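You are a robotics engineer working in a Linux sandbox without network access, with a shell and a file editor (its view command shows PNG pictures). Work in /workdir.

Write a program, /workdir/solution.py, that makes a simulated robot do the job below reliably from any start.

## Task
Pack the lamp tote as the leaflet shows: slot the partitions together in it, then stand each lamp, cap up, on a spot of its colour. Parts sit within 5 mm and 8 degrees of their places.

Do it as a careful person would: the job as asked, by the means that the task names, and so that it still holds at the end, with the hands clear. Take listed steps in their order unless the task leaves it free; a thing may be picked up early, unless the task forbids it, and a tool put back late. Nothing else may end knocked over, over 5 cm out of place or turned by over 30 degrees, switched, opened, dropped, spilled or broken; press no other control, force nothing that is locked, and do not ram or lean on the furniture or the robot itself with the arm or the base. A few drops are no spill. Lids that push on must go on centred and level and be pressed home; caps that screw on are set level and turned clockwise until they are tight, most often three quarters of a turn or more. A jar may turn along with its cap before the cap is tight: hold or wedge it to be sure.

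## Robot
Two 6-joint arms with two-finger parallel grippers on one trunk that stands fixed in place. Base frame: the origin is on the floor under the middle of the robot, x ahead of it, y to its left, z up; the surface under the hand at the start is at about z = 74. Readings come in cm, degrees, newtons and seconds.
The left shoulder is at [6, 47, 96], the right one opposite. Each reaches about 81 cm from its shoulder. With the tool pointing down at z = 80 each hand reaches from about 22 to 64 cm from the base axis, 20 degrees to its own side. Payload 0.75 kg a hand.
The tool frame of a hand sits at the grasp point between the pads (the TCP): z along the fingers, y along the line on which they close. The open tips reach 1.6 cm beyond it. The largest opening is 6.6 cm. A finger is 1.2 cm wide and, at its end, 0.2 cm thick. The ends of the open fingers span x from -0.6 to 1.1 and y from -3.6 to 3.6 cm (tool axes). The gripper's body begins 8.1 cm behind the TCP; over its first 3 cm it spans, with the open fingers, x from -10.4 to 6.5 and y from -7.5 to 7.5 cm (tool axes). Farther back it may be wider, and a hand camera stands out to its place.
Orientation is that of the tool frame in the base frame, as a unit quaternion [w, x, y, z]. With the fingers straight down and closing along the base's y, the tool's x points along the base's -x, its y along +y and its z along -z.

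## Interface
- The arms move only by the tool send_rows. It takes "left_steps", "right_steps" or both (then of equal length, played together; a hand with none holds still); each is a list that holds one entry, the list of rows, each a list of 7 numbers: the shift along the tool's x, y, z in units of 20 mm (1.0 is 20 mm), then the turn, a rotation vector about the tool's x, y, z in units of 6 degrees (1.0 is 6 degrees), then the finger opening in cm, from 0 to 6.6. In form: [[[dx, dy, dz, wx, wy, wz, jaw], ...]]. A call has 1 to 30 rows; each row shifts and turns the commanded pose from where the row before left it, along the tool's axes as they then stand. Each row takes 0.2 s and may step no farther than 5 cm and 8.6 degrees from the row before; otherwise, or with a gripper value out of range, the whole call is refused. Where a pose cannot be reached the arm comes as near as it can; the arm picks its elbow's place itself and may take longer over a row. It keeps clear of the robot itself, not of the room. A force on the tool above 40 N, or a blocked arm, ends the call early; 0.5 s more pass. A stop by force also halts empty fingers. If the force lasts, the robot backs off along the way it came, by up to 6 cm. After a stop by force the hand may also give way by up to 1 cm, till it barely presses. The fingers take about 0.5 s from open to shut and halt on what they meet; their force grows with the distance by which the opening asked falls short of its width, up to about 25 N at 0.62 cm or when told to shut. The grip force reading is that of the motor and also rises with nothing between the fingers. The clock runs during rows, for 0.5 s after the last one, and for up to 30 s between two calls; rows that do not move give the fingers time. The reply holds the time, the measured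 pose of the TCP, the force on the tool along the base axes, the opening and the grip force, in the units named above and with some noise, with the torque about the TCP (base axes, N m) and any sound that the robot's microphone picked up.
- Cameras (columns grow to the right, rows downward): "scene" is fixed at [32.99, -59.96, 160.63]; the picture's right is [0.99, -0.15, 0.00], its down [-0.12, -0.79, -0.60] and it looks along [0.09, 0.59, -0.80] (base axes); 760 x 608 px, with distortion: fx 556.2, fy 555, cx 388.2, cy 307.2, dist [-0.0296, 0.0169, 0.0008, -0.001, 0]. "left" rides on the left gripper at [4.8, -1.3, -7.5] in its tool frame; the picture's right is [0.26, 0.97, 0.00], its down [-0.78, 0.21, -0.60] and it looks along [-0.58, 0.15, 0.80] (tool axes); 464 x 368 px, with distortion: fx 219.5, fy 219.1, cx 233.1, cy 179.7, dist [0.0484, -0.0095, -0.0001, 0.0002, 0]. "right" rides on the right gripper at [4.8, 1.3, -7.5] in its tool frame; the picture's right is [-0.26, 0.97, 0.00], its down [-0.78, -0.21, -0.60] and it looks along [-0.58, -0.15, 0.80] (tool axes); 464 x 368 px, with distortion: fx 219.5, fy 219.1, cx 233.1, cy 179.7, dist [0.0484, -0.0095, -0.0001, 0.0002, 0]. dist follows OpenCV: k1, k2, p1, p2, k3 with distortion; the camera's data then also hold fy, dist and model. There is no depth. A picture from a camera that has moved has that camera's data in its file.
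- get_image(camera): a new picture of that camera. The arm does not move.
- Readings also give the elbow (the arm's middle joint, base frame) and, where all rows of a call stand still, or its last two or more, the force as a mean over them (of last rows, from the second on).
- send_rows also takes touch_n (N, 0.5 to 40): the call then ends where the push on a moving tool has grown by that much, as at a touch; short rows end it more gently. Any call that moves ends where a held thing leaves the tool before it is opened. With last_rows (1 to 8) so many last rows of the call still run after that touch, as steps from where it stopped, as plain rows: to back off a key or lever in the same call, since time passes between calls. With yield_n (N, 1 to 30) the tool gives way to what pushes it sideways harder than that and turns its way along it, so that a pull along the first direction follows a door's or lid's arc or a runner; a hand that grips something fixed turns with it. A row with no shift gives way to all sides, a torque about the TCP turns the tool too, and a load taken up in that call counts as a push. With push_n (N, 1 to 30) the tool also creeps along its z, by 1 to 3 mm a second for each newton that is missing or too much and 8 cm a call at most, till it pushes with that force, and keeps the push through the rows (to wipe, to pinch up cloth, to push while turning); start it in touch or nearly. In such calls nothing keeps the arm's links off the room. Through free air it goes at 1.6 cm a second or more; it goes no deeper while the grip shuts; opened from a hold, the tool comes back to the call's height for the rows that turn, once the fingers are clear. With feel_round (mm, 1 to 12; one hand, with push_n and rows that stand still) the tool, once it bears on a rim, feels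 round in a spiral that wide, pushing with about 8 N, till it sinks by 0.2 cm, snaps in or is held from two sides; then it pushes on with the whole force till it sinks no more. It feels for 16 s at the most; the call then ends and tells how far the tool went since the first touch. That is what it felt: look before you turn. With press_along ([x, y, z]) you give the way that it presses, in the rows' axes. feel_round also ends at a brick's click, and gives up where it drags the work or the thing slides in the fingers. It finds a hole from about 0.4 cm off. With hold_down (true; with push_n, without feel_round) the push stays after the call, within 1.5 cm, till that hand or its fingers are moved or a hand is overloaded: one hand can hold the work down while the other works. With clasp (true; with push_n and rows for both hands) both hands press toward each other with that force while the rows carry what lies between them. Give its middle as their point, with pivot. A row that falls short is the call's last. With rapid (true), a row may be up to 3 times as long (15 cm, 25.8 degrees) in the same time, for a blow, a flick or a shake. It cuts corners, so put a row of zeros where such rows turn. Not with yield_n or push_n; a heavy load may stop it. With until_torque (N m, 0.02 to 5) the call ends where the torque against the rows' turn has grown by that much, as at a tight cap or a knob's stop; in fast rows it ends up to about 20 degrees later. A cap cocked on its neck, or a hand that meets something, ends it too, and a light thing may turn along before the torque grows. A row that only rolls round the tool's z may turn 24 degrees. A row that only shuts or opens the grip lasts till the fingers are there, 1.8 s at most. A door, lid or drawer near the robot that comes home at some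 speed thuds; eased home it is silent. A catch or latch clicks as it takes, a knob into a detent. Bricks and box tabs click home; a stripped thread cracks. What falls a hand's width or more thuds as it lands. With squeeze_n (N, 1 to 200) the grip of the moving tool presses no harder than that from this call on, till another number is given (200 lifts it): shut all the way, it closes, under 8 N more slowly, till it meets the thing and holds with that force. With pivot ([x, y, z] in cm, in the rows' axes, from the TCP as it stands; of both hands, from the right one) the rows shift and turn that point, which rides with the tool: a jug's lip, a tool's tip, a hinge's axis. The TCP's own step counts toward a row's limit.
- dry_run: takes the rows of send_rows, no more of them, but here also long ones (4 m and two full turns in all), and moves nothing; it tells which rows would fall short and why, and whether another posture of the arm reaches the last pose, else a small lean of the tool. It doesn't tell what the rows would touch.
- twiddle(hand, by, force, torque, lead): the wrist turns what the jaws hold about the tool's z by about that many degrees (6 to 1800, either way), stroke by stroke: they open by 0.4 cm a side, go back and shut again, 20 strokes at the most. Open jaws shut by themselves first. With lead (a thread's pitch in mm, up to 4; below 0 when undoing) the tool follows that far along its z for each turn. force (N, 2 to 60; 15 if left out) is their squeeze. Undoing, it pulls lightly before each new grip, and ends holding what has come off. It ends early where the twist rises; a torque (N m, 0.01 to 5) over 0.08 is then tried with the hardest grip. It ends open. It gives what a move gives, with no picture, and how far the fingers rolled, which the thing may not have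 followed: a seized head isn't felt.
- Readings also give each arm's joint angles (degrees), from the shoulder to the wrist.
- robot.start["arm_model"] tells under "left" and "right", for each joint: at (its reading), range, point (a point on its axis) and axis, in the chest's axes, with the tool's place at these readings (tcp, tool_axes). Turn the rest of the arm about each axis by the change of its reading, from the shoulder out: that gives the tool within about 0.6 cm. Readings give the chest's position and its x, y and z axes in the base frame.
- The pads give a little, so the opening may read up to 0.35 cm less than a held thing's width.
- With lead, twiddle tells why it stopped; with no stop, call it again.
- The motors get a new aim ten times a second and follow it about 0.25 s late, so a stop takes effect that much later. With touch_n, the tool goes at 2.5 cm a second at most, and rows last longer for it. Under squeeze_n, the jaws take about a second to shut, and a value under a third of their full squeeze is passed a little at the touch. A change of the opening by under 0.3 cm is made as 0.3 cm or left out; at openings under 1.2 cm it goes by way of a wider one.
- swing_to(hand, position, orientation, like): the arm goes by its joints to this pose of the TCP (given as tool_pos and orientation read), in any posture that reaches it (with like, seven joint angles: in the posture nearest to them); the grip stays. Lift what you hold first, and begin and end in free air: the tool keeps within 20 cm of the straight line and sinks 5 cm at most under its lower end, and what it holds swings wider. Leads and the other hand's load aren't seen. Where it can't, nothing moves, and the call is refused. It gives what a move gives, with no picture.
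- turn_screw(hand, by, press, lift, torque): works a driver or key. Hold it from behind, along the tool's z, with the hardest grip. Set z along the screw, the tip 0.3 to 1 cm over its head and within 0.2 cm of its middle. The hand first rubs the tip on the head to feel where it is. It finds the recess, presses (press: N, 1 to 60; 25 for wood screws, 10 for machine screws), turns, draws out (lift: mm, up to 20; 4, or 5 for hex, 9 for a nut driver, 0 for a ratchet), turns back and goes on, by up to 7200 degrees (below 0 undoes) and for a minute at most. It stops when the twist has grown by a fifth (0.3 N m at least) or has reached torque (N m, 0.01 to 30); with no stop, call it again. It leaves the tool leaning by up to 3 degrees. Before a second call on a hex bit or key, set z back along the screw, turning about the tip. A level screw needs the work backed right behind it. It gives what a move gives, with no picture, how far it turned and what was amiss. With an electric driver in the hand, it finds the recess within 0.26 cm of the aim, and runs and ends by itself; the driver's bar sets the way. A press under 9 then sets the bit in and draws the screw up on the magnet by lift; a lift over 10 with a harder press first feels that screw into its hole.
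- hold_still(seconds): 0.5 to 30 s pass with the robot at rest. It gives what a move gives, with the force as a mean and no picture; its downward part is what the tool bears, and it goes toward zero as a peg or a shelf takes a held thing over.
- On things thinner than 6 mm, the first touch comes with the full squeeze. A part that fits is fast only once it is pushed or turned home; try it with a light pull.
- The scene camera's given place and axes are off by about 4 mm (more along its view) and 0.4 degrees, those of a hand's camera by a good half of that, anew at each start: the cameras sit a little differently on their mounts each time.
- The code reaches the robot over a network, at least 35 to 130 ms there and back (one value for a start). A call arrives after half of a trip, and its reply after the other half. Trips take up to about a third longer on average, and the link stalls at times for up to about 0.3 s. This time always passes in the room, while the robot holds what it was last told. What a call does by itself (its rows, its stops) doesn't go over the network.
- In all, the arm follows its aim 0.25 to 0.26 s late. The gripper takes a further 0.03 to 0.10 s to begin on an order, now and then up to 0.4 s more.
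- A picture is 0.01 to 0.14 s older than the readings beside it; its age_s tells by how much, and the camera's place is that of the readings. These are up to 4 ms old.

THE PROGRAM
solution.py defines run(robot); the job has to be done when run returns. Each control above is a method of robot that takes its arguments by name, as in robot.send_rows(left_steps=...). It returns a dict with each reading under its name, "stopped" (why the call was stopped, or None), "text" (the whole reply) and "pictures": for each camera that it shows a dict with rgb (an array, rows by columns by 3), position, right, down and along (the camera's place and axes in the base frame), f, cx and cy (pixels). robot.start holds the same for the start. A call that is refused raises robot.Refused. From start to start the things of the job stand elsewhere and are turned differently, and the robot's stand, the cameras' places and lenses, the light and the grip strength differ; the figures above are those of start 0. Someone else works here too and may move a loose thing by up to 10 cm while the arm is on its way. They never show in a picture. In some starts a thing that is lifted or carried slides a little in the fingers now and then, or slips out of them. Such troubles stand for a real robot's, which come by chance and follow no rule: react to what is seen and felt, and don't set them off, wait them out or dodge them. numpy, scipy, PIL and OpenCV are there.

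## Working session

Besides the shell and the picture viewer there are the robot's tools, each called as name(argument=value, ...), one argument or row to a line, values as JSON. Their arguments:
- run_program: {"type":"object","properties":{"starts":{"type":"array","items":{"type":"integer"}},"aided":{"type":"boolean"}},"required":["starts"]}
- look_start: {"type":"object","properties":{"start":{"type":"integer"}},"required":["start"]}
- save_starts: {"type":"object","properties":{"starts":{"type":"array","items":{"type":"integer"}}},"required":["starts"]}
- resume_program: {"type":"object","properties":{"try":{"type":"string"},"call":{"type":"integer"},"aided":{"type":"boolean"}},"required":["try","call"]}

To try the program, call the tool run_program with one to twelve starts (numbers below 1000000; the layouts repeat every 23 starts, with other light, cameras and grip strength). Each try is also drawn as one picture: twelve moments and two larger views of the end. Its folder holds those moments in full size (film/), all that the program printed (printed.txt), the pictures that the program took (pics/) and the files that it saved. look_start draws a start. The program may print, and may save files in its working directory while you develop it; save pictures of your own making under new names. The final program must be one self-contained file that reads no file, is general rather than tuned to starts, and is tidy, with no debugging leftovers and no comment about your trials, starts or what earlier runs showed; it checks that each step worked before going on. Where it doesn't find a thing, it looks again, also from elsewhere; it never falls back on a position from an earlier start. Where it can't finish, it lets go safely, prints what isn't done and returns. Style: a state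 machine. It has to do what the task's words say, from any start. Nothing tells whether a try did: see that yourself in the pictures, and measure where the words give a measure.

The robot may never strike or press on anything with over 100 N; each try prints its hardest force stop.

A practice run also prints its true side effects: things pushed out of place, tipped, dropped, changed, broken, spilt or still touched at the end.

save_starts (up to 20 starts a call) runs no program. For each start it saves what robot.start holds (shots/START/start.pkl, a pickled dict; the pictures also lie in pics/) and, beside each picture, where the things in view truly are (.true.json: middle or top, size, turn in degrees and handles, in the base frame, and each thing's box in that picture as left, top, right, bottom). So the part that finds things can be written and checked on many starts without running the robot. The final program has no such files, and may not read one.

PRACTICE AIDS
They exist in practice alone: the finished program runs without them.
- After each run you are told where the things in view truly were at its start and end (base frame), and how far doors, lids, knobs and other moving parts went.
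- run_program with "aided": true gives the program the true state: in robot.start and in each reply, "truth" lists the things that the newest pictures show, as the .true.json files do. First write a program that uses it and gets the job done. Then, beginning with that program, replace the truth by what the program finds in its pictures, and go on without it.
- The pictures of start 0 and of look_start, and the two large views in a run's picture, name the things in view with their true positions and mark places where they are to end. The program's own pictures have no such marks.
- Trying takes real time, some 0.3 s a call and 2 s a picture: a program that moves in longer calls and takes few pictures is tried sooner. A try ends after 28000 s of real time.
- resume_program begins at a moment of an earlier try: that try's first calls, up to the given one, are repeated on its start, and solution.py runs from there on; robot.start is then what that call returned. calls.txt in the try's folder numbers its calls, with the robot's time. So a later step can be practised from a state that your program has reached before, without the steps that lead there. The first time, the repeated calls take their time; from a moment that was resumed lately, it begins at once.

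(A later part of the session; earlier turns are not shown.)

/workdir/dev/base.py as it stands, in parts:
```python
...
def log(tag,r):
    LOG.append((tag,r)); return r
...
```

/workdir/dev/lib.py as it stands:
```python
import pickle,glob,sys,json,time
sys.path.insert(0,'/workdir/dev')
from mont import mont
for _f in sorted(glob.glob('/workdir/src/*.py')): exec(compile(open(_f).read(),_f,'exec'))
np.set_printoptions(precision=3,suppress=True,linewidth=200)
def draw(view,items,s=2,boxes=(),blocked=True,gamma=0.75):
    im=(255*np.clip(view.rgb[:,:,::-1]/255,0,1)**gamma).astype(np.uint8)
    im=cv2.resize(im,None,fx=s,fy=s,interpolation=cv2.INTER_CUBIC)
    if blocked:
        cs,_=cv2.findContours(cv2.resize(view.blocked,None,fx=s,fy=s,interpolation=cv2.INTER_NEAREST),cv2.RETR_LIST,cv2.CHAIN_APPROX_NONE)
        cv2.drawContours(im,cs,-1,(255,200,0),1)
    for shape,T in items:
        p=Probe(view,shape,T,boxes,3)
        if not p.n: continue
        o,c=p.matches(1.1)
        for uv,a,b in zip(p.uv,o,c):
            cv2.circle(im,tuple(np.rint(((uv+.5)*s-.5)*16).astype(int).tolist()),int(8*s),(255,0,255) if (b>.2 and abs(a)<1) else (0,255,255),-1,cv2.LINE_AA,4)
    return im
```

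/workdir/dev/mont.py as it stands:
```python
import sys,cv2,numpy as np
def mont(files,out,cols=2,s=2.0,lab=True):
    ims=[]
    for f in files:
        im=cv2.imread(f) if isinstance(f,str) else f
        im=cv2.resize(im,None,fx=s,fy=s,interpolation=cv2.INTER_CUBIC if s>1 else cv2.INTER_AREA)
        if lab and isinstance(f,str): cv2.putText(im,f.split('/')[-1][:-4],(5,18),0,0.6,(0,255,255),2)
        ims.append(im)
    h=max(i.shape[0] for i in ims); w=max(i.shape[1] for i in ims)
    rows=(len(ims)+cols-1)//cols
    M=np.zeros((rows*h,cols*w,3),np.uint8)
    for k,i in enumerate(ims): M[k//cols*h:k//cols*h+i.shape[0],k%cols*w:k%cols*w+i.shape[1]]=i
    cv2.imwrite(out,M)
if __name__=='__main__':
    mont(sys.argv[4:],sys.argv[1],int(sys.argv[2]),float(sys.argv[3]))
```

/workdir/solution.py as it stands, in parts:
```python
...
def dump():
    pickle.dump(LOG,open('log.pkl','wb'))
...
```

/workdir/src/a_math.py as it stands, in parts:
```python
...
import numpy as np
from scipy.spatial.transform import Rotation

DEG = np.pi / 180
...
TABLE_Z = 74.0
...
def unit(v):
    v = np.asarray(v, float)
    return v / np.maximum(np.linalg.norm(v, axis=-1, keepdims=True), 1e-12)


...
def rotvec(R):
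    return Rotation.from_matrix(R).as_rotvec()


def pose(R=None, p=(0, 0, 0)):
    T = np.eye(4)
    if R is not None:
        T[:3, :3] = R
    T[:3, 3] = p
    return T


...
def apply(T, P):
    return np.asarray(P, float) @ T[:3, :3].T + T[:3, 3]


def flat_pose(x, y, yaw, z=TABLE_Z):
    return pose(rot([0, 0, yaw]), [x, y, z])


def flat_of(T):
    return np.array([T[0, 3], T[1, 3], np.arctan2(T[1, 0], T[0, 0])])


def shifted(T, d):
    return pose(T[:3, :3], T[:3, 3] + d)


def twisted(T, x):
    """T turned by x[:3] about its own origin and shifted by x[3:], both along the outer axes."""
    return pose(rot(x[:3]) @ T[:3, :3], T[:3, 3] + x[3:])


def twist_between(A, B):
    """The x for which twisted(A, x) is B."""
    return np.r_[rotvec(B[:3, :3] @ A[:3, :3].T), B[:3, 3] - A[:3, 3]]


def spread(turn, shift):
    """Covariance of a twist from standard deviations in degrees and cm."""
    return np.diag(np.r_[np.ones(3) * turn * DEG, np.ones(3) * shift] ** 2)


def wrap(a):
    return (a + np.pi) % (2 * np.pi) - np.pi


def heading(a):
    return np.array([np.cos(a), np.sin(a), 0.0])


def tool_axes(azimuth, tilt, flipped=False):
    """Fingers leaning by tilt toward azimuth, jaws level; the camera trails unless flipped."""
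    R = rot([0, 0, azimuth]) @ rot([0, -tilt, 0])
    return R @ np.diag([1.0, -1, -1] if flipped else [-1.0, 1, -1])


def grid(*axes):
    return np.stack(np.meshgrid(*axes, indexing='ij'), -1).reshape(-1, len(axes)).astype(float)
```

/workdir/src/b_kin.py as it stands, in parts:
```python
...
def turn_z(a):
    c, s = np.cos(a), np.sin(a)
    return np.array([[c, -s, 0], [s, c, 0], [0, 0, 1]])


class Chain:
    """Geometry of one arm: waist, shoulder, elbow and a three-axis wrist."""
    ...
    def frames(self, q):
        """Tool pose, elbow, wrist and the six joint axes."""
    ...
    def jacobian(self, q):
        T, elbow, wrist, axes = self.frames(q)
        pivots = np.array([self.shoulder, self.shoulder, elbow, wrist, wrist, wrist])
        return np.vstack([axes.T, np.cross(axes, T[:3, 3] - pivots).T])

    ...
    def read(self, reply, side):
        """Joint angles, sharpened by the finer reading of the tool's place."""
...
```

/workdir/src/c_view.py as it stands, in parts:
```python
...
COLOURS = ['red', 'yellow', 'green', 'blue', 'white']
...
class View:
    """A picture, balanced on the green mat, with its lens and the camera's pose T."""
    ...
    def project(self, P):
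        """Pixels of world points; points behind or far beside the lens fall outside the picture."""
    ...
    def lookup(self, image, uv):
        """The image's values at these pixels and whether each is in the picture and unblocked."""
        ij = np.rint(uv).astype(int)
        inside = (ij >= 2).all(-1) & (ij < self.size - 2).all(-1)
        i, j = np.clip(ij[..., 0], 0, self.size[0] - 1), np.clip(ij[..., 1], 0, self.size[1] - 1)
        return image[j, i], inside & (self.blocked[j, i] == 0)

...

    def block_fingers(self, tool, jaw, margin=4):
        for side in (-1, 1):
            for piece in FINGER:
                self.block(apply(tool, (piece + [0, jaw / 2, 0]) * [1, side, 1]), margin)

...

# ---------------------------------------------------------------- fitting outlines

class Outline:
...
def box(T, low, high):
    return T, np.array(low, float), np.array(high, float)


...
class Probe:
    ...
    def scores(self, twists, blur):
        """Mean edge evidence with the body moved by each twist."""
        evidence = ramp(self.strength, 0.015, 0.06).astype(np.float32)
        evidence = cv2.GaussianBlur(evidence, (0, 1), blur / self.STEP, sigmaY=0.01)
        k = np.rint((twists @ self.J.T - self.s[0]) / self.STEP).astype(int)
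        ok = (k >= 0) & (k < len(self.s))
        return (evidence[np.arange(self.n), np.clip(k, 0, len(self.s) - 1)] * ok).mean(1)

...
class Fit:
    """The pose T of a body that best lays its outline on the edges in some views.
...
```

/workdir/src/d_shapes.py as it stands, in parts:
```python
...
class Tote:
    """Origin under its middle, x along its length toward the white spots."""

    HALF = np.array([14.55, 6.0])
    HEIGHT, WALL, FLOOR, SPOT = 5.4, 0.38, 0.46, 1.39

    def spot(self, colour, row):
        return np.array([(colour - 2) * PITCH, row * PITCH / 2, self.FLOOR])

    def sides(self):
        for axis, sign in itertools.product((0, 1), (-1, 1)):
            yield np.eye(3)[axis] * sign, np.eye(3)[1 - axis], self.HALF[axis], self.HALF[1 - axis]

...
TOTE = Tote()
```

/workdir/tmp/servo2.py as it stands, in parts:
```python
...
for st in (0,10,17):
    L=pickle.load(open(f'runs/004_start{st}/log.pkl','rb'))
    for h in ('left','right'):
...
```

```bash
cd /workdir; cat > src/e_rig.py <<'EOF'
# ---------------------------------------------------------------- calibration

SIDES = ('left', 'right')


class Rig:
    """Kalman estimate of each arm's joint offsets and camera seat, and of the tote's place."""

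    MISFIT = spread(0.15, 0.04)

    def __init__(self, start):
        self.chains = {side: Chain(start, side) for side in SIDES}
        self.seats = {side: inv(chain.fk(chain.read(start, side))) @ View(start['pictures'][side]).T
                      for side, chain in self.chains.items()}
        arm = np.r_[np.array([1.0, 0.5, 0.5, 2.5, 2.5, 2.5, 0.2, 0.2, 0.2]) * DEG, 0.2, 0.2, 0.2]
        self.x = np.zeros(27)
        self.P = np.diag(np.r_[arm, arm, 1, 1, 1] ** 2)

    def own(self, side):
        return self.x[:12] if side == 'left' else self.x[12:24]

    def tool(self, side, q):
        return self.chains[side].fk(q + self.own(side)[:6])

    def motors(self, side, T):
        q = self.chains[side].ik(T)
        return None if q is None else q - self.own(side)[:6]

    def seat(self, side):
        return twisted(self.seats[side], self.own(side)[6:])

    def camera(self, side, q):
        return self.tool(side, q) @ self.seat(side)

    def motors_of(self, side, camera, near):
        """The motor angles, close to near, at which the camera's place reads as given."""
        chain, T, q = self.chains[side], camera @ inv(self.seats[side]), near
        weight = 1 / np.r_[[0.02 * DEG] * 3, [0.01] * 3]
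        for _ in range(2):
            A = np.vstack([chain.jacobian(q) * weight[:, None], np.eye(6) / (0.5 * DEG)])
            b = np.r_[twist_between(chain.fk(q), T) * weight, (near - q) / (0.5 * DEG)]
            q = q + np.linalg.lstsq(A, b, rcond=None)[0]
        return q

    @property
    def tote(self):
        return flat_pose(*self.x[24:])

    def put_tote(self, T, shift=3.0, turn=10.0):
        self.x[24:] = flat_of(T)
        self.P[24:], self.P[:, 24:] = 0, 0
        self.loosen_tote(shift, turn)

    def loosen_tote(self, shift, turn):
        self.P[24:, 24:] += np.diag(np.array([shift, shift, turn * DEG]) ** 2)

    def slopes(self, function):
        """How the pose that function gives twists with each estimated number."""
        here, H = function(), np.zeros((6, len(self.x)))
        for k in range(len(self.x)):
            self.x[k] += 1e-5
            H[:, k] = twist_between(here, function()) / 1e-5
            self.x[k] -= 1e-5
        return H

    def doubt(self, function):
        H = self.slopes(function)
        return H @ self.P @ H.T + self.MISFIT

    def tote_in(self, view):
        """Where the tote is expected, in the frame in which the view was placed."""
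        return view.T @ inv(self.camera(view.side, view.q)) @ self.tote

    def learn(self, function, fit):
        """Take in a fit of the pose that function predicts."""
        soften = np.linalg.inv(np.eye(6) + fit.info @ self.MISFIT)
        info, pull = soften @ fit.info, soften @ fit.pull
        before, prior = self.x.copy(), np.linalg.inv(self.P)
        for _ in range(3):
            H = self.slopes(function)
            total = prior + H.T @ info @ H
            self.x += np.linalg.solve(total, H.T @ (pull - info @ twist_between(fit.T, function()))
                                      - prior @ (self.x - before))
        P = np.linalg.inv(total)
        self.P = (P + P.T) / 2


EOF
cat > src/g_arm.py <<'EOF'
# ---------------------------------------------------------------- arms

class Trouble(Exception):
    """A step did not work out as planned."""


class Arm:
    """One arm, steered in joint space.

    Each joint trails its command by its load and by a friction that changes sides with the
    direction of travel.  Both are added to the commands, and what is left is learned from the
    readings.
    """

    ROW_SHIFT, ROW_TURN = 4.6, 8.0 * DEG

    def __init__(self, robot, rig, side):
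        self.robot, self.rig, self.side, self.chain = robot, rig, side, rig.chains[side]
        self.take_readings(robot.start)
        self.order = None
        self.lean = np.zeros(6)
        self.trim = np.zeros((2, 6))
        self.jaw = self.width
        self.load = None

    def take_readings(self, reply):
        self.q = self.chain.read(reply, self.side)
        self.width = reply[self.side + '_gripper_width']
        self.stopped = reply.get('stopped')

    @property
    def T(self):
        return self.rig.tool(self.side, self.q)

    def trail(self, q, lean):
        """How far the commands must lie from q, with each joint last moved toward lean (-1 to 1)."""
        T, elbow, wrist, axes = self.chain.frames(q)
        hand = wrist + 10 * T[:3, 2] - T[:3, 0]
        level = np.cross(axes, UP)
        upper = (0.8 * elbow + 0.8 * wrist + hand - 2.6 * self.chain.shoulder) @ level[1] / 100
        fore = (0.8 * wrist + hand - 1.8 * elbow) @ level[2] / 50
        roll, pitch = level[3:5] @ (hand - wrist) / 10
        sag = np.array([0, -1.4 * upper, -0.35 * fore, -0.4 * roll, -0.33 * pitch, 0])
        friction = np.array([0.16, 0.42 + 0.78 * abs(upper), 0.62, 0.22, 0.35, 0.35])
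        trim = (self.trim[0] * (1 - lean) + self.trim[1] * (1 + lean)) / 2
        return (sag + friction * lean) * DEG + trim

    def sync(self):
        """Give an outright command, so that later rows count from a known pose."""
        order = self.q + self.trail(self.q, np.zeros(6))
        T = self.chain.fk(order)
        x, y, z, w = Rotation.from_matrix(T[:3, :3]).as_quat().tolist()
        self.take_readings(self.robot.swing_to(hand=self.side, position=T[:3, 3].tolist(),
                                               orientation=[w, x, y, z]))
        self.order, self.lean = order, np.zeros(6)

    def rows(self, a, b):
        """Rows that take the command from the joint angles a to b."""
        A, B = self.chain.fk(a), self.chain.fk(b)
        step = inv(A) @ B
        turn = rotvec(step[:3, :3])
        if np.linalg.norm(step[:3, 3]) > self.ROW_SHIFT or np.linalg.norm(turn) > self.ROW_TURN:
            return self.rows(a, (a + b) / 2) + self.rows((a + b) / 2, b)
        return [np.r_[step[:3, 3] / 2, turn / (6 * DEG), self.jaw].tolist()]

    def send(self, rows, **options):
        for k in range(0, len(rows), 30):
            self.take_readings(self.robot.send_rows(**{self.side + '_steps': [rows[k:k + 30]]}, **options))
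            if self.stopped:
                self.order = None
                return False
        return True

    def follow(self, path, learn=True):
        """Pass through these motor angles, one row each; tell whether nothing stopped the arm."""
        if self.order is None:
            self.sync()
        rows, last, start = [], self.q, self.q
        for q in path:
            lean = np.clip(self.lean + (q - last) / (0.02 * DEG), -1, 1)
            order = q + self.trail(q, lean)
            rows += self.rows(self.order, order)
            self.order, self.lean, last = order, lean, q
        if not self.send(rows):
            return False
        miss = last - self.q
        if learn and abs(miss).max() < 1.5 * DEG:
            moved = abs(self.q - start) > 0.02 * DEG
            for j in np.flatnonzero((abs(self.lean) == 1) & (moved | (miss * self.lean > 0))):
                self.trim[int(self.lean[j] > 0), j] += miss[j]
        return True

    def error(self, T):
        return twist_between(self.T, T)

    def settle(self, T, within=0.06, tries=6):
        """Close in on the tool pose T in free air."""
        q = self.rig.motors(self.side, T)
        for _ in range(tries):
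            error = self.error(T)
            if np.linalg.norm(error[3:]) < within and np.linalg.norm(error[:3]) < within * 4 * DEG:
                break
            J = self.chain.jacobian(q)
            matters = np.linalg.norm(J[3:], axis=0) + 14
            if not self.follow([np.where(abs(q - self.q) * matters > within / 3, q, self.q)]):
                break

    def grip(self, jaw, squeeze=200):
        if self.order is None:
            self.sync()
        self.jaw = jaw
        self.send([[0, 0, 0, 0, 0, 0, jaw]] * 2, squeeze_n=squeeze)


EOF
python - <<'EOF'
import pickle
L=pickle.load(open('/workdir/runs/003_start0/log.pkl','rb'))
print(L[1][1]['text']); print(L[1][1].keys())
for t,r in L:
    if t=='a': print(r['text'])
    if t=='a_img': print({k:(v if k!='pictures' else {c:{a:b for a,b in p.items() if a!='rgb'} for c,p in v.items()}) for k,v in r.items()})
EOF
```

```text
clock: 0.8
left_tool_pos: [39.0, 30.38, 101.13]
left_orientation: [-0.004, 0.001, 1.0, 0.002]
left_contact_force: [1.0, -0.2, 1.3]
left_mean force: [0.44, -0.83, 1.14]
left_wrist_torque: [0.16, 0.14, 0.0]
left_gripper_width: 6.59
left_finger_force: 0.1
left_joint angles: [26.7, 2.9, 0.0, 95.8, 0.0, 81.8, 26.6]
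left_elbow: [12.7, 43.59, 125.7]
right_tool_pos: [27.77, -8.42, 107.12]
right_orientation: [-0.003, -0.002, 1.0, -0.005]
right_contact_force: [-1.2, -3.6, -2.6]
right_mean force: [-1.63, -2.18, -1.91]
right_wrist_torque: [0.28, -0.04, 0.02]
right_gripper_width: 6.59
right_finger_force: 0.0
right_joint angles: [60.6, 17.9, 0.0, 63.8, 0.0, 99.1, 60.3]
right_elbow: [13.31, -34.1, 122.7]
right joints allow a turn about the tool's z of: [110.0, -230.0]
chest position: [-0.01, 0.0, 95.98]
chest axes: [[1.0, 0.0, 0.0], [0.0, 1.0, 0.0], [0.0, 0.0, 1.0]]
dict_keys(['stopped', 'text', 'clock', 'left_tool_pos', 'left_orientation', 'left_contact_force', 'left_mean force', 'left_wrist_torque', 'left_gripper_width', 'left_finger_force', 'left_joint angles', 'left_elbow', 'right_tool_pos', 'right_orientation', 'right_contact_force', 'right_mean force', 'right_wrist_torque', 'right_gripper_width', 'right_finger_force', 'right_joint angles', 'right_elbow', "right joints allow a turn about the tool's z of", 'chest position', 'chest axes', 'truth', 'pictures'])
clock: 40.3
left_tool_pos: [39.04, 30.41, 101.1]
left_orientation: [-0.004, 0.0, 1.0, 0.001]
left_contact_force: [-0.2, 0.2, -1.1]
left_wrist_torque: [0.01, 0.02, -0.02]
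left_gripper_width: 6.59
left_finger_force: 0.0
left_joint angles: [26.6, 2.9, 0.0, 95.9, 0.1, 81.6, 26.5]
left_elbow: [12.69, 43.72, 125.7]
right_tool_pos: [42.86, -3.99, 91.63]
right_orientation: [-0.005, -0.706, 0.708, 0.0]
right_contact_force: [4.8, 6.2, 4.6]
right_wrist_torque: [-0.22, 0.24, -0.02]
right_gripper_width: 6.59
right_finger_force: 0.1
right_joint angles: [49.4, 50.1, 0.0, 38.1, 0.0, 92.3, -40.4]
right_elbow: [23.49, -26.61, 110.69]
chest position: [-0.01, 0.0, 95.98]
chest axes: [[1.0, 0.0, 0.0], [0.0, 1.0, 0.0], [0.0, 0.0, 1.0]]
{'stopped': None, 'text': 'taken', 'taken': '', 'truth': [{'name': 'grey lamp tote', 'centre': [44.1, 0.8, 76.7], 'size': [29.1, 12.0, 5.4], 'yaw': -87.0, 'tilt': 0, 'foot_top_z': [74.0, 79.4]}, {'name': 'long partition', 'centre': [59.1, -1.5, 77.3], 'size': [28.0, 0.3, 5.0], 'yaw': -82.0, 'tilt': 0, 'foot_top_z': [74.8, 79.8]}, {'name': 'short partition', 'centre': [58.4, -21.7, 77.3], 'size': [11.0, 0.3, 5.0], 'yaw': -1.0, 'tilt': 0, 'foot_top_z': [74.8, 79.8]}, {'name': 'short partition', 'centre': [58.3, -25.7, 77.3], 'size': [11.0, 0.3, 5.0], 'yaw': -1.0, 'tilt': 0, 'foot_top_z': [74.8, 79.8]}, {'name': 'short partition', 'centre': [58.1, -29.7, 77.3], 'size': [11.0, 0.3, 5.0], 'yaw': -1.0, 'tilt': 0, 'foot_top_z': [74.8, 79.8]}, {'name': 'short partition', 'centre': [58.0, -33.7, 77.3], 'size': [11.0, 0.3, 5.0], 'yaw': -1.0, 'tilt': 0, 'foot_top_z': [74.8, 79.8]}, {'name': 'red reflector lamp', 'centre': [63.9, 23.2, 77.8], 'size': [5.0, 5.0, 7.7], 'yaw': -118.0, 'tilt': 0, 'foot_top_z': [74.0, 81.7]}, {'name': 'red reflector lamp', 'centre': [39.2, -37.5, 77.8], 'size': [5.0, 5.0, 7.7], 'yaw': 31.0, 'tilt': 0, 'foot_top_z': [74.0, 81.7]}, {'name': 'yellow reflector lamp', 'centre': [32.3, 32.7, 77.8], 'size': [5.0, 5.0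, 7.7], 'yaw': -89.0, 'tilt': 0, 'foot_top_z': [74.0, 81.7]}, {'name': 'yellow reflector lamp', 'centre': [57.2, 32.2, 77.8], 'size': [5.0, 5.0, 7.7], 'yaw': 77.0, 'tilt': 0, 'foot_top_z': [74.0, 81.7]}, {'name': 'green reflector lamp', 'centre': [40.8, -22.6, 77.8], 'size': [5.0, 5.0, 7.7], 'yaw': -12.0, 'tilt': 0, 'foot_top_z': [74.0, 81.7]}, {'name': 'green reflector lamp', 'centre': [48.8, 24.9, 77.8], 'size': [5.0, 5.0, 7.7], 'yaw': -42.0, 'tilt': 0, 'foot_top_z': [74.0, 81.7]}, {'name': 'blue reflector lamp', 'centre': [30.7, 25.2, 77.8], 'size': [5.0, 5.0, 7.7], 'yaw': 18.0, 'tilt': 0, 'foot_top_z': [74.0, 81.7]}, {'name': 'blue reflector lamp', 'centre': [28.8, -17.8, 77.8], 'size': [5.0, 5.0, 7.7], 'yaw': 33.0, 'tilt': 0, 'foot_top_z': [74.0, 81.7]}, {'name': 'white reflector lamp', 'centre': [40.1, 44.1, 77.8], 'size': [5.0, 5.0, 7.7], 'yaw': 73.0, 'tilt': 0, 'foot_top_z': [74.0, 81.7]}, {'name': 'white reflector lamp', 'centre': [30.5, 9.3, 77.8], 'size': [5.0, 5.0, 7.7], 'yaw': -66.0, 'tilt': 0, 'foot_top_z': [74.0, 81.7]}], 'pictures': {'right': {'position': array([41.66, -8.81, 99.15]), 'right': array([-0.9664,  0.2571,  0.0047]), 'down': array([0.2101, 0.779 , 0.5909]), 'along': array([ 0.1483,  0.5719, -0.8068]), 'f': 219.5, 'cx': 233.1, 'cy': 179.7, 'fy': 219.1, 'dist': array([ 0.0484, -0.0095, -0.0001,  0.0002,  0.    ]), 'model': 'radial', 'age_s': 0.016}}}
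```

```bash
cd /workdir; cat > src/f_space.py <<'EOF'
# ---------------------------------------------------------------- room to move

def hand_balls(jaw):
    """Balls (x, y, z, radius) that cover the gripper, in the tool's frame."""
    balls = []
    for z in (1.3, 0.7, 0.0, -0.9, -2.0, -3.3, -4.8):
        r = max(0.25, 0.1 + 0.15 * (1.6 - z))
        for x, side in itertools.product((0.55 + 0.17 * (1.6 - z) - r / 2, -0.55 - 0.33 * (1.6 - z) + r / 2), (-1, 1)):
            balls.append([x, side * (jaw / 2 + r - 0.04 * (1.6 - z) * (z > 0)), z, r])
    balls += [[x, side * (jaw / 2 + 1.1), -6.4, 1.7] for x in (-1.5, 1.5) for side in (-1, 1)]
    balls += [[x, y, -9.6, 2.0] for x in (-1.1, 1.1) for y in (-6.2, -3.1, 0, 3.1, 6.2)]
    balls += [[5.0, y, -8.6, 1.4] for y in (-1.3, 1.3)]
    balls += [[-9.2, y, -12.4, 3.1] for y in (-1, 1)]
    balls += [[-5.0, 0, -13, 2.5], [0, 0, -13.5, 4.4], [0, 0, -17, 4.4], [0, 0, -21, 4.4]]
    return np.array(balls)


def arm_balls(chain, T, q, hand):
    """The hand's balls at the tool pose T, followed by those of the two long links."""
    _, elbow, wrist, _ = chain.frames(q)
    t = np.linspace(0, 1, 7)[:-1, None]
    links = np.vstack([elbow + (wrist - elbow) * t, chain.shoulder + (elbow - chain.shoulder) * t])
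    return np.vstack([np.c_[apply(T, hand[:, :3]), hand[:, 3]], np.c_[links, np.full(len(links), 5.0)]])


class Space:
    """Obstacles: the table up to a level, boxes, upright-in-their-frame posts, and balls."""

    def __init__(self, level, boxes=(), posts=(), balls=()):
        solids = list(boxes) + list(posts)
        self.level, self.balls = level, np.reshape(balls, (-1, 4))
        self.round = np.arange(len(solids)) >= len(boxes)
        self.axes = np.reshape([T[:3, :3] for T, _, _ in solids], (-1, 3, 3))
        self.middle = np.reshape([apply(T, (low + high) / 2) for T, low, high in solids], (-1, 3))
        self.half = np.reshape([(high - low) / 2 for _, low, high in solids], (-1, 3))

    def gaps(self, balls, limit=5.0):
        """Each ball's distance from the nearest obstacle, up to the limit."""
        P, r = balls[:, :3], balls[:, 3]
        gap = np.minimum(P[:, 2] - self.level - r, limit)
        extent = np.einsum('mij,mj->mi', abs(self.axes), self.half) + limit
        close = (abs(P[:, None] - self.middle) < extent + r[:, None, None]).all(-1)
        i, m = np.nonzero(close)
        local = abs(np.einsum('nj,njk->nk', P[i] - self.middle[m], self.axes[m]))
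        post = self.round[m]
        local[post, 0], local[post, 1] = np.hypot(local[post, 0], local[post, 1]), 0
        beyond = local - self.half[m]
        distance = np.linalg.norm(np.maximum(beyond, 0), axis=1) + np.minimum(beyond.max(1), 0)
        np.minimum.at(gap, i, distance - r[i])
        if len(self.balls):
            gap = np.minimum(gap, (cdist(P, self.balls[:, :3]) - self.balls[:, 3]).min(1) - r)
        return gap


EOF
sed -i 's/^from scipy.spatial.transform import Rotation/from scipy.spatial.distance import cdist\nfrom scipy.spatial.transform import Rotation/' src/a_math.py
python - <<'EOF'
import re
s=open('/workdir/src/c_view.py').read()
s=s.replace('''# ---------------------------------------------------------------- fitting outlines
''','''def propose(views, marks, places, count, apart, level=TABLE_Z):
    """The places (x, y, yaw) at which a body's marks best show their kinds, with their scores."""
    c, s = np.cos(places[:, 2:]), np.sin(places[:, 2:])
    total, seen = np.zeros(len(places)), np.zeros(len(places))
    for kind, M in marks:
        P = np.stack([places[:, :1] + c * M[:, 0] - s * M[:, 1], places[:, 1:2] + s * M[:, 0] + c * M[:, 1],
                      np.broadcast_to(level + M[:, 2], (len(places), len(M)))], -1).astype(np.float32)
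        for view in views:
            value, ok = view.lookup(view.kind(kind), view.project(P))
            total += (value * ok).sum(1)
            seen += ok.sum(1)
    score = total / (seen + 0.3 * sum(len(M) for _, M in marks))
    found = []
    while len(found) < count and score.max() > 0:
        k = score.argmax()
        found.append((flat_pose(*places[k], level), score[k]))
        score[(np.linalg.norm(places[:, :2] - places[k, :2], axis=1) < apart)
              & (abs(wrap(places[:, 2] - places[k, 2])) < 0.5)] = 0
    return found


# ---------------------------------------------------------------- fitting outlines
''')
open('/workdir/src/c_view.py','w').write(s)
s=open('/workdir/src/d_shapes.py').read()
s=s.replace('''    def sides(self):''','''    def marks(self):
        return [(name, np.array([self.spot(k, row) + d for row in (-1, 1) for d in ([-0.6, 0, 0], [0.6, 0, 0])]))
                for k, name in enumerate(COLOURS)]

    def sides(self):''')
open('/workdir/src/d_shapes.py','w').write(s)
EOF
cat > tmp/t.py <<'EOF'
import sys; sys.path.insert(0,'/workdir/dev')
from lib import *
for st in (0,10,17):
    L=pickle.load(open(f'runs/004_start{st}/log.pkl','rb'))
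    tt=[t for t in L[0][1]['truth'] if 'tote' in t['name']][0]
    rig=Rig(L[0][1]); first=True; n=0
    for t,r in L:
        if t=='go': h=r['cmd'][0]; qr=rig.chains[h].read(r,h)
        if t=='img' and h in r['pictures']:
            v=View(r['pictures'][h]); v.side=h; v.q=rig.motors_of(h,v.T,qr); v.T=rig.camera(h,v.q); v.block_fingers(rig.tool(h,v.q),6.6,6)
            t0=time.time()
            fn=lambda: rig.tote_in(v)
            if first:
                c=propose([v],TOTE.marks(),grid(np.arange(28,60,1.),np.arange(-25,20,1.),np.r_[np.arange(-120,-59,5),np.arange(60,121,5)]*DEG),1,3)
                print(c[0][1],flat_of(c[0][0]),tt,time.time()-t0); rig.put_tote(c[0][0]); 
            cov=rig.doubt(fn)
            g=rig.tote
            if np.trace(cov[3:,3:])>1:
                f0=flat_of(g); g=propose([v],TOTE.marks(),f0+grid(np.arange(-6,6,.5),np.arange(-6,6,.5),np.arange(-10,11,2.5)*DEG),1,3)[0][0]
                cov=spread(3,np.array([.5,.5,1.2]))
            f=Fit([v],TOTE,g,cov); e=twist_between(rig.tote,f.T)
            if f.share>.5 and f.hits>60: rig.learn(fn,f)
            first=False; n+=1
            if n<14 or 32<n<44 or f.share<.5: print(h,f.hits,'%.2f %.1f'%(f.share,f.surprise),e[:3]/DEG,e[3:],'%.2f'%(time.time()-t0))
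    print(rig.x[:6]/DEG,rig.x[9:12],rig.x[12:18]/DEG,rig.x[21:24],rig.x[24:]/[1,1,DEG])
EOF
python tmp/t.py
```

```text
0.7272727272727273 [46.     0.    -1.396] {'name': 'grey lamp tote', 'centre': [44.1, 0.8, 76.7], 'size': [29.1, 12.0, 5.4], 'yaw': -87.0, 'tilt': 0, 'foot_top_z': [74.0, 79.4]} 0.10128355026245117
right 383 0.96 1.8 [-3.062 -3.435 -3.645] [-0.421 -0.005  0.443] 0.15
right 348 0.97 0.7 [-0.296 -0.097  0.026] [-0.052 -0.039 -0.111] 0.04
right 377 0.97 1.5 [-0.169 -0.111 -0.06 ] [0.249 0.033 0.026] 0.04
right 322 0.93 1.0 [-0.053 -0.076  0.069] [ 0.014 -0.018 -0.042] 0.04
right 321 0.97 1.1 [ 0.025  0.031 -0.014] [0.013 0.06  0.067] 0.04
right 394 0.93 0.5 [ 0.031 -0.076 -0.045] [-0.002  0.001  0.008] 0.04
right 359 0.95 0.8 [-0.058 -0.083  0.054] [-0.015 -0.021  0.   ] 0.04
right 369 0.98 0.8 [-0.035 -0.026  0.047] [-0.026 -0.023  0.017] 0.04
right 211 0.84 0.5 [0.002 0.002 0.021] [ 0.024  0.009 -0.   ] 0.03
right 385 0.95 0.6 [ 0.022 -0.039 -0.027] [-0.014  0.026  0.001] 0.04
right 357 0.98 0.8 [-0.071 -0.025  0.078] [0.016 0.01  0.015] 0.04
right 213 0.85 1.8 [-0.05  -0.01  -0.013] [-0.024 -0.061 -0.052] 0.03
right 352 0.92 0.6 [-0.015 -0.027  0.009] [-0.008 -0.023 -0.011] 0.04
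left 377 0.87 2.0 [ 1.497 -3.122 -4.451] [ 0.916 -0.545 -0.574] 0.06
left 355 0.98 1.7 [-0.443 -0.099  0.016] [-0.331 -0.291 -0.127] 0.04
left 440 0.98 1.8 [ 0.077 -0.227 -0.07 ] [ 0.023 -0.105  0.074] 0.04
left 270 0.81 1.9 [-0.034  0.003 -0.124] [-0.208  0.079 -0.118] 0.04
left 351 0.93 1.8 [-0.019 -0.095 -0.016] [-0.044 -0.127  0.03 ] 0.04
left 390 0.94 0.8 [-0.031 -0.037  0.016] [-0.034 -0.018 -0.006] 0.04
left 402 0.97 0.9 [-0.023 -0.039  0.036] [-0.035 -0.01  -0.004] 0.04
left 412 0.97 1.2 [-0.061 -0.007  0.026] [-0.041 -0.038 -0.007] 0.04
left 412 0.95 1.0 [ 0.014 -0.022 -0.011] [ 0.04  -0.005  0.024] 0.04
left 302 0.90 1.8 [ 0.015 -0.022  0.064] [-0.054  0.    -0.077] 0.04
left 406 0.96 1.1 [ 0.006 -0.04   0.019] [-0.038  0.002 -0.03 ] 0.04
[-1.732 -0.113  0.248  2.128  2.308  2.533] [-0.052 -0.117 -0.175] [-0.759 -0.174  0.117  4.189 -1.246  1.348] [-0.096  0.034 -0.095] [ 44.074   1.369 -86.227]
0.5797808672252455 [ 39.    -12.     -1.571] {'name': 'grey lamp tote', 'centre': [38.9, -10.5, 76.7], 'size': [29.1, 12.0, 5.4], 'yaw': -91.0, 'tilt': 0, 'foot_top_z': [74.0, 79.4]} 0.08254218101501465
right 305 0.97 1.8 [-2.386  1.252 -2.152] [-0.08  -0.101 -0.622] 0.13
right 391 0.98 1.3 [0.683 0.362 0.16 ] [-0.815  0.322 -0.097] 0.04
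right 354 0.97 0.5 [-0.065 -0.048 -0.044] [ 0.011  0.015 -0.012] 0.04
right 393 0.99 1.5 [-0.093  0.056 -0.097] [0.219 0.089 0.002] 0.04
right 386 0.95 0.5 [-0.058  0.011 -0.019] [ 0.006 -0.031 -0.022] 0.04
right 346 0.99 0.3 [ 0.044  0.017 -0.03 ] [-0.     0.003 -0.008] 0.04
right 322 0.98 0.6 [ 0.006 -0.013  0.009] [-0.004 -0.025  0.016] 0.04
right 429 0.94 0.4 [-0.067 -0.034 -0.01 ] [-0.005 -0.011 -0.007] 0.04
right 373 0.97 0.7 [0.017 0.031 0.015] [0.014 0.013 0.022] 0.04
right 374 0.99 0.5 [ 0.011  0.018 -0.009] [-0.013  0.006  0.016] 0.04
right 374 0.97 0.5 [-0.033 -0.005  0.002] [ 0.005 -0.014 -0.02 ] 0.04
right 389 0.99 0.5 [0.017 0.017 0.004] [0.015 0.017 0.01 ] 0.04
right 206 0.81 0.6 [ 0.005  0.054 -0.048] [-0.004 -0.017 -0.007] 0.03
left 327 0.93 1.8 [-0.481  0.244  1.958] [ 0.197 -0.043  0.162] 0.06
left 385 0.93 1.5 [0.132 0.12  0.113] [-0.275  0.     0.05 ] 0.04
left 334 0.97 0.7 [ 0.015 -0.033 -0.042] [-0.045 -0.024 -0.006] 0.03
left 329 0.99 1.0 [-0.072 -0.05  -0.048] [-0.007 -0.129  0.033] 0.03
left 435 0.98 0.8 [-0.002 -0.038  0.028] [ 0.003 -0.016  0.049] 0.04
left 248 0.99 1.0 [ 0.001  0.015 -0.019] [-0.035  0.01  -0.035] 0.03
left 312 1.00 0.8 [0.028 0.049 0.008] [-0.022 -0.025 -0.025] 0.03
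left 389 0.99 1.1 [ 0.006 -0.071  0.005] [-0.007 -0.037  0.036] 0.04
left 253 0.93 1.3 [-0.007  0.076 -0.056] [-0.056 -0.025 -0.046] 0.03
left 346 0.98 0.8 [-0.015  0.018 -0.078] [-0.038 -0.02  -0.009] 0.04
left 381 0.98 0.4 [-0.022  0.01   0.034] [ 0.004  0.013 -0.002] 0.04
[-0.685 -0.029  0.244 -0.116  0.363 -2.433] [-0.25   0.138  0.049] [ 0.152 -0.044  0.055  1.403 -2.334 -1.945] [-0.153  0.217  0.23 ] [ 39.251 -10.067 -90.815]
0.42629207097567046 [33.     0.    -1.571] {'name': 'grey lamp tote', 'centre': [34.5, 1.8, 76.7], 'size': [29.1, 12.0, 5.4], 'yaw': -89.0, 'tilt': 0, 'foot_top_z': [74.0, 79.4]} 0.07401847839355469
right 348 0.91 2.3 [-1.572 -0.463  3.661] [ 0.534  1.376 -0.697] 0.12
right 385 0.98 0.6 [-0.456 -0.186 -0.017] [ 0.574 -0.206  0.003] 0.06
right 426 0.98 0.7 [-0.04   0.062  0.005] [-0.073  0.017 -0.022] 0.04
right 391 0.98 1.1 [ 0.01  -0.041  0.067] [ 0.048  0.063 -0.003] 0.04
right 359 0.93 0.9 [-0.015  0.058  0.046] [-0.045 -0.02  -0.025] 0.04
right 371 0.98 0.4 [-0.009  0.016  0.025] [-0.011  0.003 -0.017] 0.04
right 282 0.95 0.9 [ 0.058 -0.002  0.007] [0.049 0.014 0.041] 0.03
right 343 0.97 0.5 [-0.021  0.029 -0.002] [-0.02  -0.018  0.001] 0.04
right 288 0.95 0.9 [0.094 0.01  0.028] [ 0.026 -0.016  0.016] 0.03
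right 395 0.97 0.2 [ 0.035 -0.016 -0.007] [-0.003  0.004  0.002] 0.04
right 390 0.97 0.6 [-0.036 -0.023  0.061] [0.01  0.017 0.   ] 0.04
right 321 0.98 0.6 [ 0.024  0.02  -0.017] [-0.002 -0.024 -0.002] 0.03
right 396 0.97 0.4 [ 0.006 -0.002 -0.002] [-0.013 -0.014 -0.003] 0.04
left 425 0.99 1.3 [ 0.147 -0.286 -3.414] [ 0.093 -0.962 -0.115] 0.06
left 275 0.99 2.1 [-0.081  0.086 -0.066] [-0.111  0.058 -0.087] 0.04
left 351 0.83 2.5 [ 0.472 -0.8    0.193] [ 0.391  0.064 -0.04 ] 0.04
left 391 0.99 3.2 [0.2   0.091 0.016] [-0.199 -0.105  0.033] 0.04
left 401 0.99 2.3 [-0.03   0.154 -0.085] [-0.215 -0.027 -0.092] 0.04
left 376 0.97 0.7 [-0.027 -0.009 -0.019] [-0.015  0.019 -0.021] 0.04
left 440 0.98 3.0 [-0.024  0.074  0.08 ] [0.178 0.045 0.044] 0.04
left 323 0.89 1.9 [-0.143  0.045  0.021] [ 0.029 -0.089  0.02 ] 0.04
left 388 0.86 0.5 [-0.026  0.021  0.05 ] [-0.018  0.005  0.003] 0.04
left 298 0.98 1.3 [-0.012  0.005  0.045] [ 0.04  -0.036  0.031] 0.03
left 433 0.97 2.0 [-0.012 -0.043  0.004] [-0.017 -0.072  0.052] 0.04
[-0.66  -0.187  0.52   0.514 -0.265  2.407] [ 0.22  -0.145 -0.247] [-0.447 -0.062  0.066  1.678 -0.968  1.375] [ 0.044  0.097 -0.089] [ 34.636   1.894 -89.115]
```

```bash
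cd /workdir; cat > src/h_cell.py <<'EOF'
# ---------------------------------------------------------------- moving about

REACH = 59.7
OPEN = 6.6
# Hands and loads travel above this level, over the caps of all lamps wherever they may stand.
TRAVEL_Z = TABLE_Z + 9.0
STAND = box(np.eye(4), (-40, -70, 0), (17, 70, 80))


class Thing:
    """A body in the room.  Its pose is kept in the tote's frame once it is packed."""

    def __init__(self, shape, T):
        self.shape, self.T = shape, T
        self.packed = None


class Mover:
    """Plans and makes the arms' moves among the things that are known."""

    def __init__(self, robot):
        self.robot = robot
        self.rig = Rig(robot.start)
        self.arms = [Arm(robot, self.rig, side) for side in SIDES]
        self.things = []
        self.rng = np.random.default_rng(1)

    def other(self, arm):
        return self.arms[arm is self.arms[0]]

    def where(self, thing):
        for arm in self.arms:
            if arm.load is thing:
                return arm.T @ arm.hold
        if thing.shape is TOTE:
            return self.rig.tote
        return thing.T if thing.packed is None else self.rig.tote @ thing.packed

    def hand(self, arm, jaw=None):
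        """The balls of the gripper and of its load, in the tool's frame."""
        balls = hand_balls(arm.width if jaw is None else jaw)
        return balls if arm.load is None else np.vstack([balls, moved_balls(arm.hold, arm.load.shape.balls())])

    def balls(self, arm, q, hand):
        return arm_balls(arm.chain, self.rig.tool(arm.side, q), q, hand)

    def space(self, arm, level=TABLE_Z, without=(), alone=False):
        boxes, posts, other = [STAND], [], self.other(arm)
        for thing in self.things:
            if thing not in without and all(thing is not a.load for a in self.arms):
                (posts if thing.shape.round else boxes).extend(thing.shape.boxes(self.where(thing)))
        balls = () if alone else self.balls(other, other.q, self.hand(other)) + [0, 0, 0, 1.0]
        return Space(level, boxes, posts, balls)

    def gap(self, arm, space, path, hand):
        return min(space.gaps(np.vstack([self.balls(arm, q, hand) for q in path[k:k + 8]])).min()
                   for k in range(0, len(path), 8))

    def solve(self, arm, T):
        """Motor angles for the tool pose, or None if they come near a limit of the arm."""
        q = self.rig.motors(arm.side, T)
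        if q is None or q[4] < 14 * DEG or self.stretch(arm, T) > REACH:
            return None
        return q if ((q > arm.chain.low + 5 * DEG) & (q < arm.chain.high - 5 * DEG)).all() else None

    def stretch(self, arm, T):
        return np.linalg.norm(T[:3, 3] - arm.chain.hand * T[:3, 2] - arm.chain.shoulder)

    def drawn_in(self, arm, T, reach=REACH - 0.3):
        """T, shifted level toward the shoulder as far as it takes to be in reach."""
        w = T[:3, 3] - arm.chain.hand * T[:3, 2] - arm.chain.shoulder
        far = np.hypot(w[0], w[1]) - np.sqrt(max(reach ** 2 - w[2] ** 2, 1.0))
        return shifted(T, -max(far, 0) * unit(w * [1, 1, 0]))

    def column(self, arm, T, hand, straight):
        """Motor angles from T up to the travel level, the first stretch plumb; None if beyond the arm."""
        rise = max(TRAVEL_Z + 0.6 - (apply(T, hand[:, :3])[:, 2] - hand[:, 3]).min(), straight)
        heights = np.linspace(0, rise, int(np.ceil(rise / 1.0)) + 1)
        poses = [shifted(T, h * UP) for h in heights]
        path = [self.solve(arm, P if h <= straight else self.drawn_in(arm, P, REACH - 0.05))
                for h, P in zip(heights, poses)]
        if any(q is None for q in path) or abs(np.diff(path, axis=0)).max(initial=0) > 10 * DEG:
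            return None
        return path

    def line(self, arm, a, b, step):
        """Motor angles from a (left out) to b, so close that no part of the hand steps farther."""
        A, B = arm.chain.fk(a), arm.chain.fk(b)
        span = max(np.linalg.norm(B[:3, 3] - A[:3, 3]), abs(b - a) @ [30, 25, 20, 10, 12, 12])
        n = max(1, int(np.ceil(span / step)))
        return [a + (b - a) * (k + 1) / n for k in range(n)]

    def detours(self, arm, q):
        """Postures above q, and nearer to the shoulder, that a route may pass through."""
        T, out = self.rig.tool(arm.side, q), [q]
        for rise, reach in ((2.5, 59), (7, 56), (12, 48), (14, 38)):
            via = self.solve(arm, self.drawn_in(arm, shifted(T, rise * UP), reach))
            if via is not None and abs(via - q).max() < 100 * DEG:
                out.append(via)
        return out

    def route(self, arm, goal, start=None):
        """Corners of a free way to the motor angles goal above the travel level, or None."""
        start = arm.q if start is None else start
        hand, space = self.hand(arm), self.space(arm, TRAVEL_Z)
        need = [min(1.5, self.gap(arm, space, [q], hand) - 0.15) for q in (start, goal)]

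        def free(a, b):
            path = self.line(arm, a, b, 2.5)
            least = min(need[0] if a is start else 1.5, need[1] if b is goal else 1.5)
            return self.gap(arm, space, path, hand) >= least

        ups = [a for a in self.detours(arm, start) if a is start or free(start, a)]
        downs = [b for b in self.detours(arm, goal) if b is goal or free(b, goal)]
        pairs = sorted(itertools.product(range(len(ups)), range(len(downs))), key=sum)
        for i, j in pairs:
            if free(ups[i], downs[j]):
                return [ups[i]] * (i > 0) + [downs[j]] * (j > 0) + [goal]
        for _ in range(60):
            a, b = ups[self.rng.integers(len(ups))], downs[self.rng.integers(len(downs))]
            via = (a + b) / 2 + self.rng.normal(size=6) * [20, 15, 15, 15, 15, 30] * DEG - [0, 0.3, 0, 0, 0, 0]
            if self.solve(arm, self.rig.tool(arm.side, via)) is not None and via[4] > 14 * DEG \
                    and free(a, via) and free(via, b):
                return [a] * (a is not start) + [via] + [b] * (b is not goal) + [goal]
        return None

    def travel(self, arm, goal):
        corners = self.route(arm, goal)
        if corners is None and self.other(arm).load is None:
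            self.park(self.other(arm))
            corners = self.route(arm, goal)
        if corners is None:
            raise Trouble('no free way for the %s arm' % arm.side)
        self.run(arm, corners)

    def run(self, arm, corners):
        path, last = [], arm.q
        for q in corners:
            path += self.line(arm, last, q, 4.0 if arm.load is None else 3.0)
            last = q
        ease = [(arm.q * 2 + path[0]) / 3] + path[:-1]
        if not arm.follow(ease + [(ease[-1] + path[-1] * 2) / 3, path[-1]]):
            raise Trouble('the %s arm was stopped on its way' % arm.side)

    def park(self, arm):
        side = np.sign(arm.chain.shoulder[1])
        goal = self.solve(arm, pose(tool_axes(0, 0), [34, 50 * side, 102]))
        corners = self.route(arm, goal)
        if corners is not None:
            self.run(arm, corners)

    def vantages(self, arm, target, distances, cost, keep_out=(), aim=13 * DEG):
        """Free postures with the target in clear sight, cheapest first.

        cost rates the direction of sight and the distance; keep_out lists further balls to avoid.
        """
        seat = self.rig.seat(arm.side)
        ray = seat[:3, :3] @ [0, -np.sin(aim), np.cos(aim)]
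        away = target - arm.chain.shoulder
        options = []
        for turn, tilt, roll, distance in itertools.product(
                (-50, -25, 0, 25, 50), (-20, 0, 20, 40, 55), (-90, -45, 0, 45, 90), distances):
            R = tool_axes(np.arctan2(away[1], away[0]) + turn * DEG, tilt * DEG) @ turn_z(roll * DEG)
            sight = R @ ray
            T = pose(R, target - distance * sight - R @ seat[:3, 3])
            q = self.solve(arm, T) if T[2, 3] > TRAVEL_Z + 2 else None
            if q is not None:
                options.append((cost(sight, distance) + 0.15 * np.linalg.norm(q - arm.q), q))
        hand, space = self.hand(arm), self.space(arm, TRAVEL_Z - 1.0)
        space.balls = np.vstack([space.balls, np.reshape(keep_out, (-1, 4))])
        for _, q in sorted(options, key=lambda option: option[0]):
            eye = self.rig.camera(arm.side, q)[:3, 3]
            beam = np.c_[eye + (target - eye) * np.linspace(0, 0.7, 10)[:, None], np.linspace(0, 1.5, 10)]
            if self.gap(arm, space, [q], hand) > 1.5 and Space(0, balls=space.balls).gaps(beam).min() > 0:
                yield q


EOF
python - <<'EOF'
s=open('/workdir/src/f_space.py').read()
s=s.replace('''def arm_balls(''','''def moved_balls(T, balls):
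    return np.c_[apply(T, balls[:, :3]), balls[:, 3]]


def arm_balls(''').replace("np.c_[apply(T, hand[:, :3]), hand[:, 3]], np.c_[links","moved_balls(T, hand), np.c_[links")
open('/workdir/src/f_space.py','w').write(s)
s=open('/workdir/src/d_shapes.py').read()
s=s.replace("    HALF = np.array([14.55, 6.0])","    round = False\n    HALF = np.array([14.55, 6.0])")
open('/workdir/src/d_shapes.py','w').write(s)
s=open('/workdir/src/g_arm.py').read()
s=s.replace("        self.load = None\n","        self.load = self.hold = None\n")
open('/workdir/src/g_arm.py','w').write(s)
s=open('/workdir/src/c_view.py').read()
s=s.replace('''    def block_fingers(''','''    def block_balls(self, balls):
        local = (balls[:, :3] - self.T[:3, 3]) @ self.T[:3, :3]
        for c, uv, r in zip(local, self.project(balls[:, :3]), balls[:, 3]):
            if c[2] > 0.5 * np.linalg.norm(c) and c[2] > r:
                size = self.K[0, 0] * r * np.linalg.norm(c) / c[2] ** 2
                cv2.circle(self.blocked, tuple(np.rint(uv).astype(int).tolist()), int(size) + 2, 1, -1)

    def block_fingers(''')
open('/workdir/src/c_view.py','w').write(s)
EOF
cat > src/i_eyes.py <<'EOF'
# ---------------------------------------------------------------- looking

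class Looker(Mover):
    """Finds the things in the cameras' pictures and keeps track of them."""

    def __init__(self, robot):
        super().__init__(robot)
        self.gains = {}
        self.tote = Thing(TOTE, None)

    def snap(self, arm):
        picture = self.robot.get_image(camera=arm.side)['pictures'][arm.side]
        view = View(picture, self.gains.get(arm.side))
        self.gains[arm.side] = view.gain
        view.side, view.q = arm.side, self.rig.motors_of(arm.side, view.T, arm.q)
        arm.q, other = view.q, self.other(arm)
        view.T = self.rig.camera(arm.side, view.q)
        view.block_fingers(arm.T, arm.width, 5)
        view.block_fingers(other.T, other.width, 3)
        view.block_balls(self.balls(other, other.q, hand_balls(other.width))[28:])
        return view

    def screens(self, without=()):
        """Boxes that hide what lies behind them."""
        return [b for thing in self.things if thing not in without for b in thing.shape.boxes(self.where(thing))]

    def track_tote(self, view, rough=False):
        """Fit the tote near its known place and learn from it; tell whether it was there."""
        def expected():
            return self.rig.tote_in(view)

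        guess, cov = self.rig.tote, self.rig.doubt(expected)
        if rough:
            places = flat_of(guess) + grid(np.arange(-6, 6, 0.5), np.arange(-6, 6, 0.5), np.arange(-10, 11, 2.5) * DEG)
            guess = (propose([view], TOTE.marks(), places, 1, 3) or [(guess, 0)])[0][0]
            cov = spread(3, np.array([0.6, 0.6, 1.2]))
        fit = Fit([view], TOTE, guess, cov, self.screens([self.tote]))
        if fit.share < 0.65 or fit.hits < 40:
            return False
        self.rig.learn(expected, fit)
        view.T = self.rig.camera(view.side, view.q)
        return True


EOF
cat > dev/build.py <<'EOF'
import sys,glob
s=''.join(open(f).read() for f in sorted(glob.glob('/workdir/src/*.py')))
for f in sys.argv[1:]: s+='\n\n'+open(f).read()
open('/workdir/solution.py','w').write(s.rstrip()+'\n')
compile(s,'solution.py','exec')
EOF
cat > dev/p1.py <<'EOF'
import pickle,time
np.set_printoptions(precision=3,suppress=True,linewidth=200)
def tp(t): return flat_pose(t['centre'][0],t['centre'][1],t['yaw']*DEG)
class Blk:
    round=False
    def __init__(s,lo,hi): s.lo,s.hi=lo,hi
    def boxes(s,T): return [box(T,s.lo,s.hi)]
def run(robot):
    J=Looker(robot); V=[]; rig=J.rig
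    tr=robot.start['truth']
    g=lambda n:[t for t in tr if n in t['name']]
    rig.put_tote(tp(g('tote')[0])); J.things.append(J.tote)
    lg=tp(g('long')[0])
    J.things.append(Thing(Blk((66,-40,74),(100,40,130)),np.eye(4)))
    def snap(arm,tag):
        v=J.snap(arm); v.tag=tag; v.jaw=arm.width; V.append(v); return v
    for arm in J.arms[::-1]:
        J.park(J.other(arm))
        for n in range(7):
            tgt=rig.tote[:3,3]+[0,0,2]
            cand=list(itertools.islice(J.vantages(arm,tgt,(27,) if n==0 else (19,25),(lambda s,d:s[2]) if n==0 else (lambda s,d:J.rng.random()*3+5*(s[2]>-.6))),25))
            def gain(q):
                H=rig.slopes(lambda: rig.camera(arm.side,q)@inv(C0)@T0 if False else C0@inv(rig.camera(arm.side,q))@rig.tote)
                return np.linalg.slogdet(np.eye(6)+np.linalg.inv(rig.MISFIT)@H@rig.P@H.T)[1]
            sc=[]
            for q in cand:
                C0=rig.camera(arm.side,q); sc.append(gain(q))
            q=cand[int(np.argmax(sc))] if n else cand[0]
            J.travel(arm,q)
            print(arm.side,n,'gain %.1f'%max(sc),q/DEG,'miss',(q-arm.q)/DEG)
            v=snap(arm,'cal'); print('   ',J.track_tote(v,n<2),rig.x[24:],np.sqrt(np.diag(rig.P))[(12 if arm.side=='right' else 0):][[0,1,2,3,4,5,9,10,11]]/np.r_[[DEG]*6,1,1,1])
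    print(rig.x)
    L,R=J.arms
    def view(arm,tgt,d,cost,tag):
        q=next(J.vantages(arm,np.array(tgt,float),d,cost),None)
        if q is None: print('none',tag); return
        J.travel(arm,q); T=rig.tool(arm.side,q); e0=arm.error(T)
        n=[0]; f=arm.follow
        def cnt(*a,**k):
            r=f(*a,**k); n[0]+=1; print('      ',np.round(arm.error(T)[3:],2),np.round(arm.error(T)[:3]/DEG,2)); return r
        arm.follow=cnt; arm.settle(T); arm.follow=f
        print(tag,e0[3:],n[0],arm.error(T)[3:],arm.error(T)[:3]/DEG); snap(arm,tag)
    def toward(az,el): 
        w=heading(az*DEG)*np.cos(el*DEG)-UP*np.sin(el*DEG)
        return lambda s,d:-8*s@w+d*.03
    lamps=g('lamp')
    for arm,sg in ((L,1),(R,-1)):
        J.park(J.other(arm))
        ls=sorted([t for t in lamps if t['centre'][1]*sg>10],key=lambda t:-t['centre'][0])
        for t in ls[:3]:
            c=np.array(t['centre']); a=np.degrees(np.arctan2(c[1]-47*sg,c[0]-6))
            view(arm,c,(16,19,22,26),toward(a,20),'lamp'); view(arm,c,(19,22),toward(a,65),'lamp')
        for x in (-8,0,8):
            view(arm,apply(lg,[x,0,3]),(16,19,22,26),toward(-20*sg,40),'long')
        view(arm,apply(lg,[0,0,3]),(16,19,22,26),toward(-90*sg,50),'long')
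    sh=np.mean([t['centre'] for t in g('short')],0)
    for az in (90,45,0,-45): view(R,sh,(16,19,22,26),toward(az,40),'rack')
    view(R,sh,(19,22,26),toward(0,90),'rack')
    for v in V: v.T=rig.camera(v.side,v.q); v._kinds=None; v.rgb=v.rgb.astype(np.float16); v.tool=rig.tool(v.side,v.q)
    sc=robot.get_image(camera='scene')
    pickle.dump(dict(V=[v.__dict__ for v in V],x=rig.x,P=rig.P,start=robot.start,scene=sc),open('log.pkl','wb'))
EOF
python dev/build.py dev/p1.py
```

```text
(no output)
```

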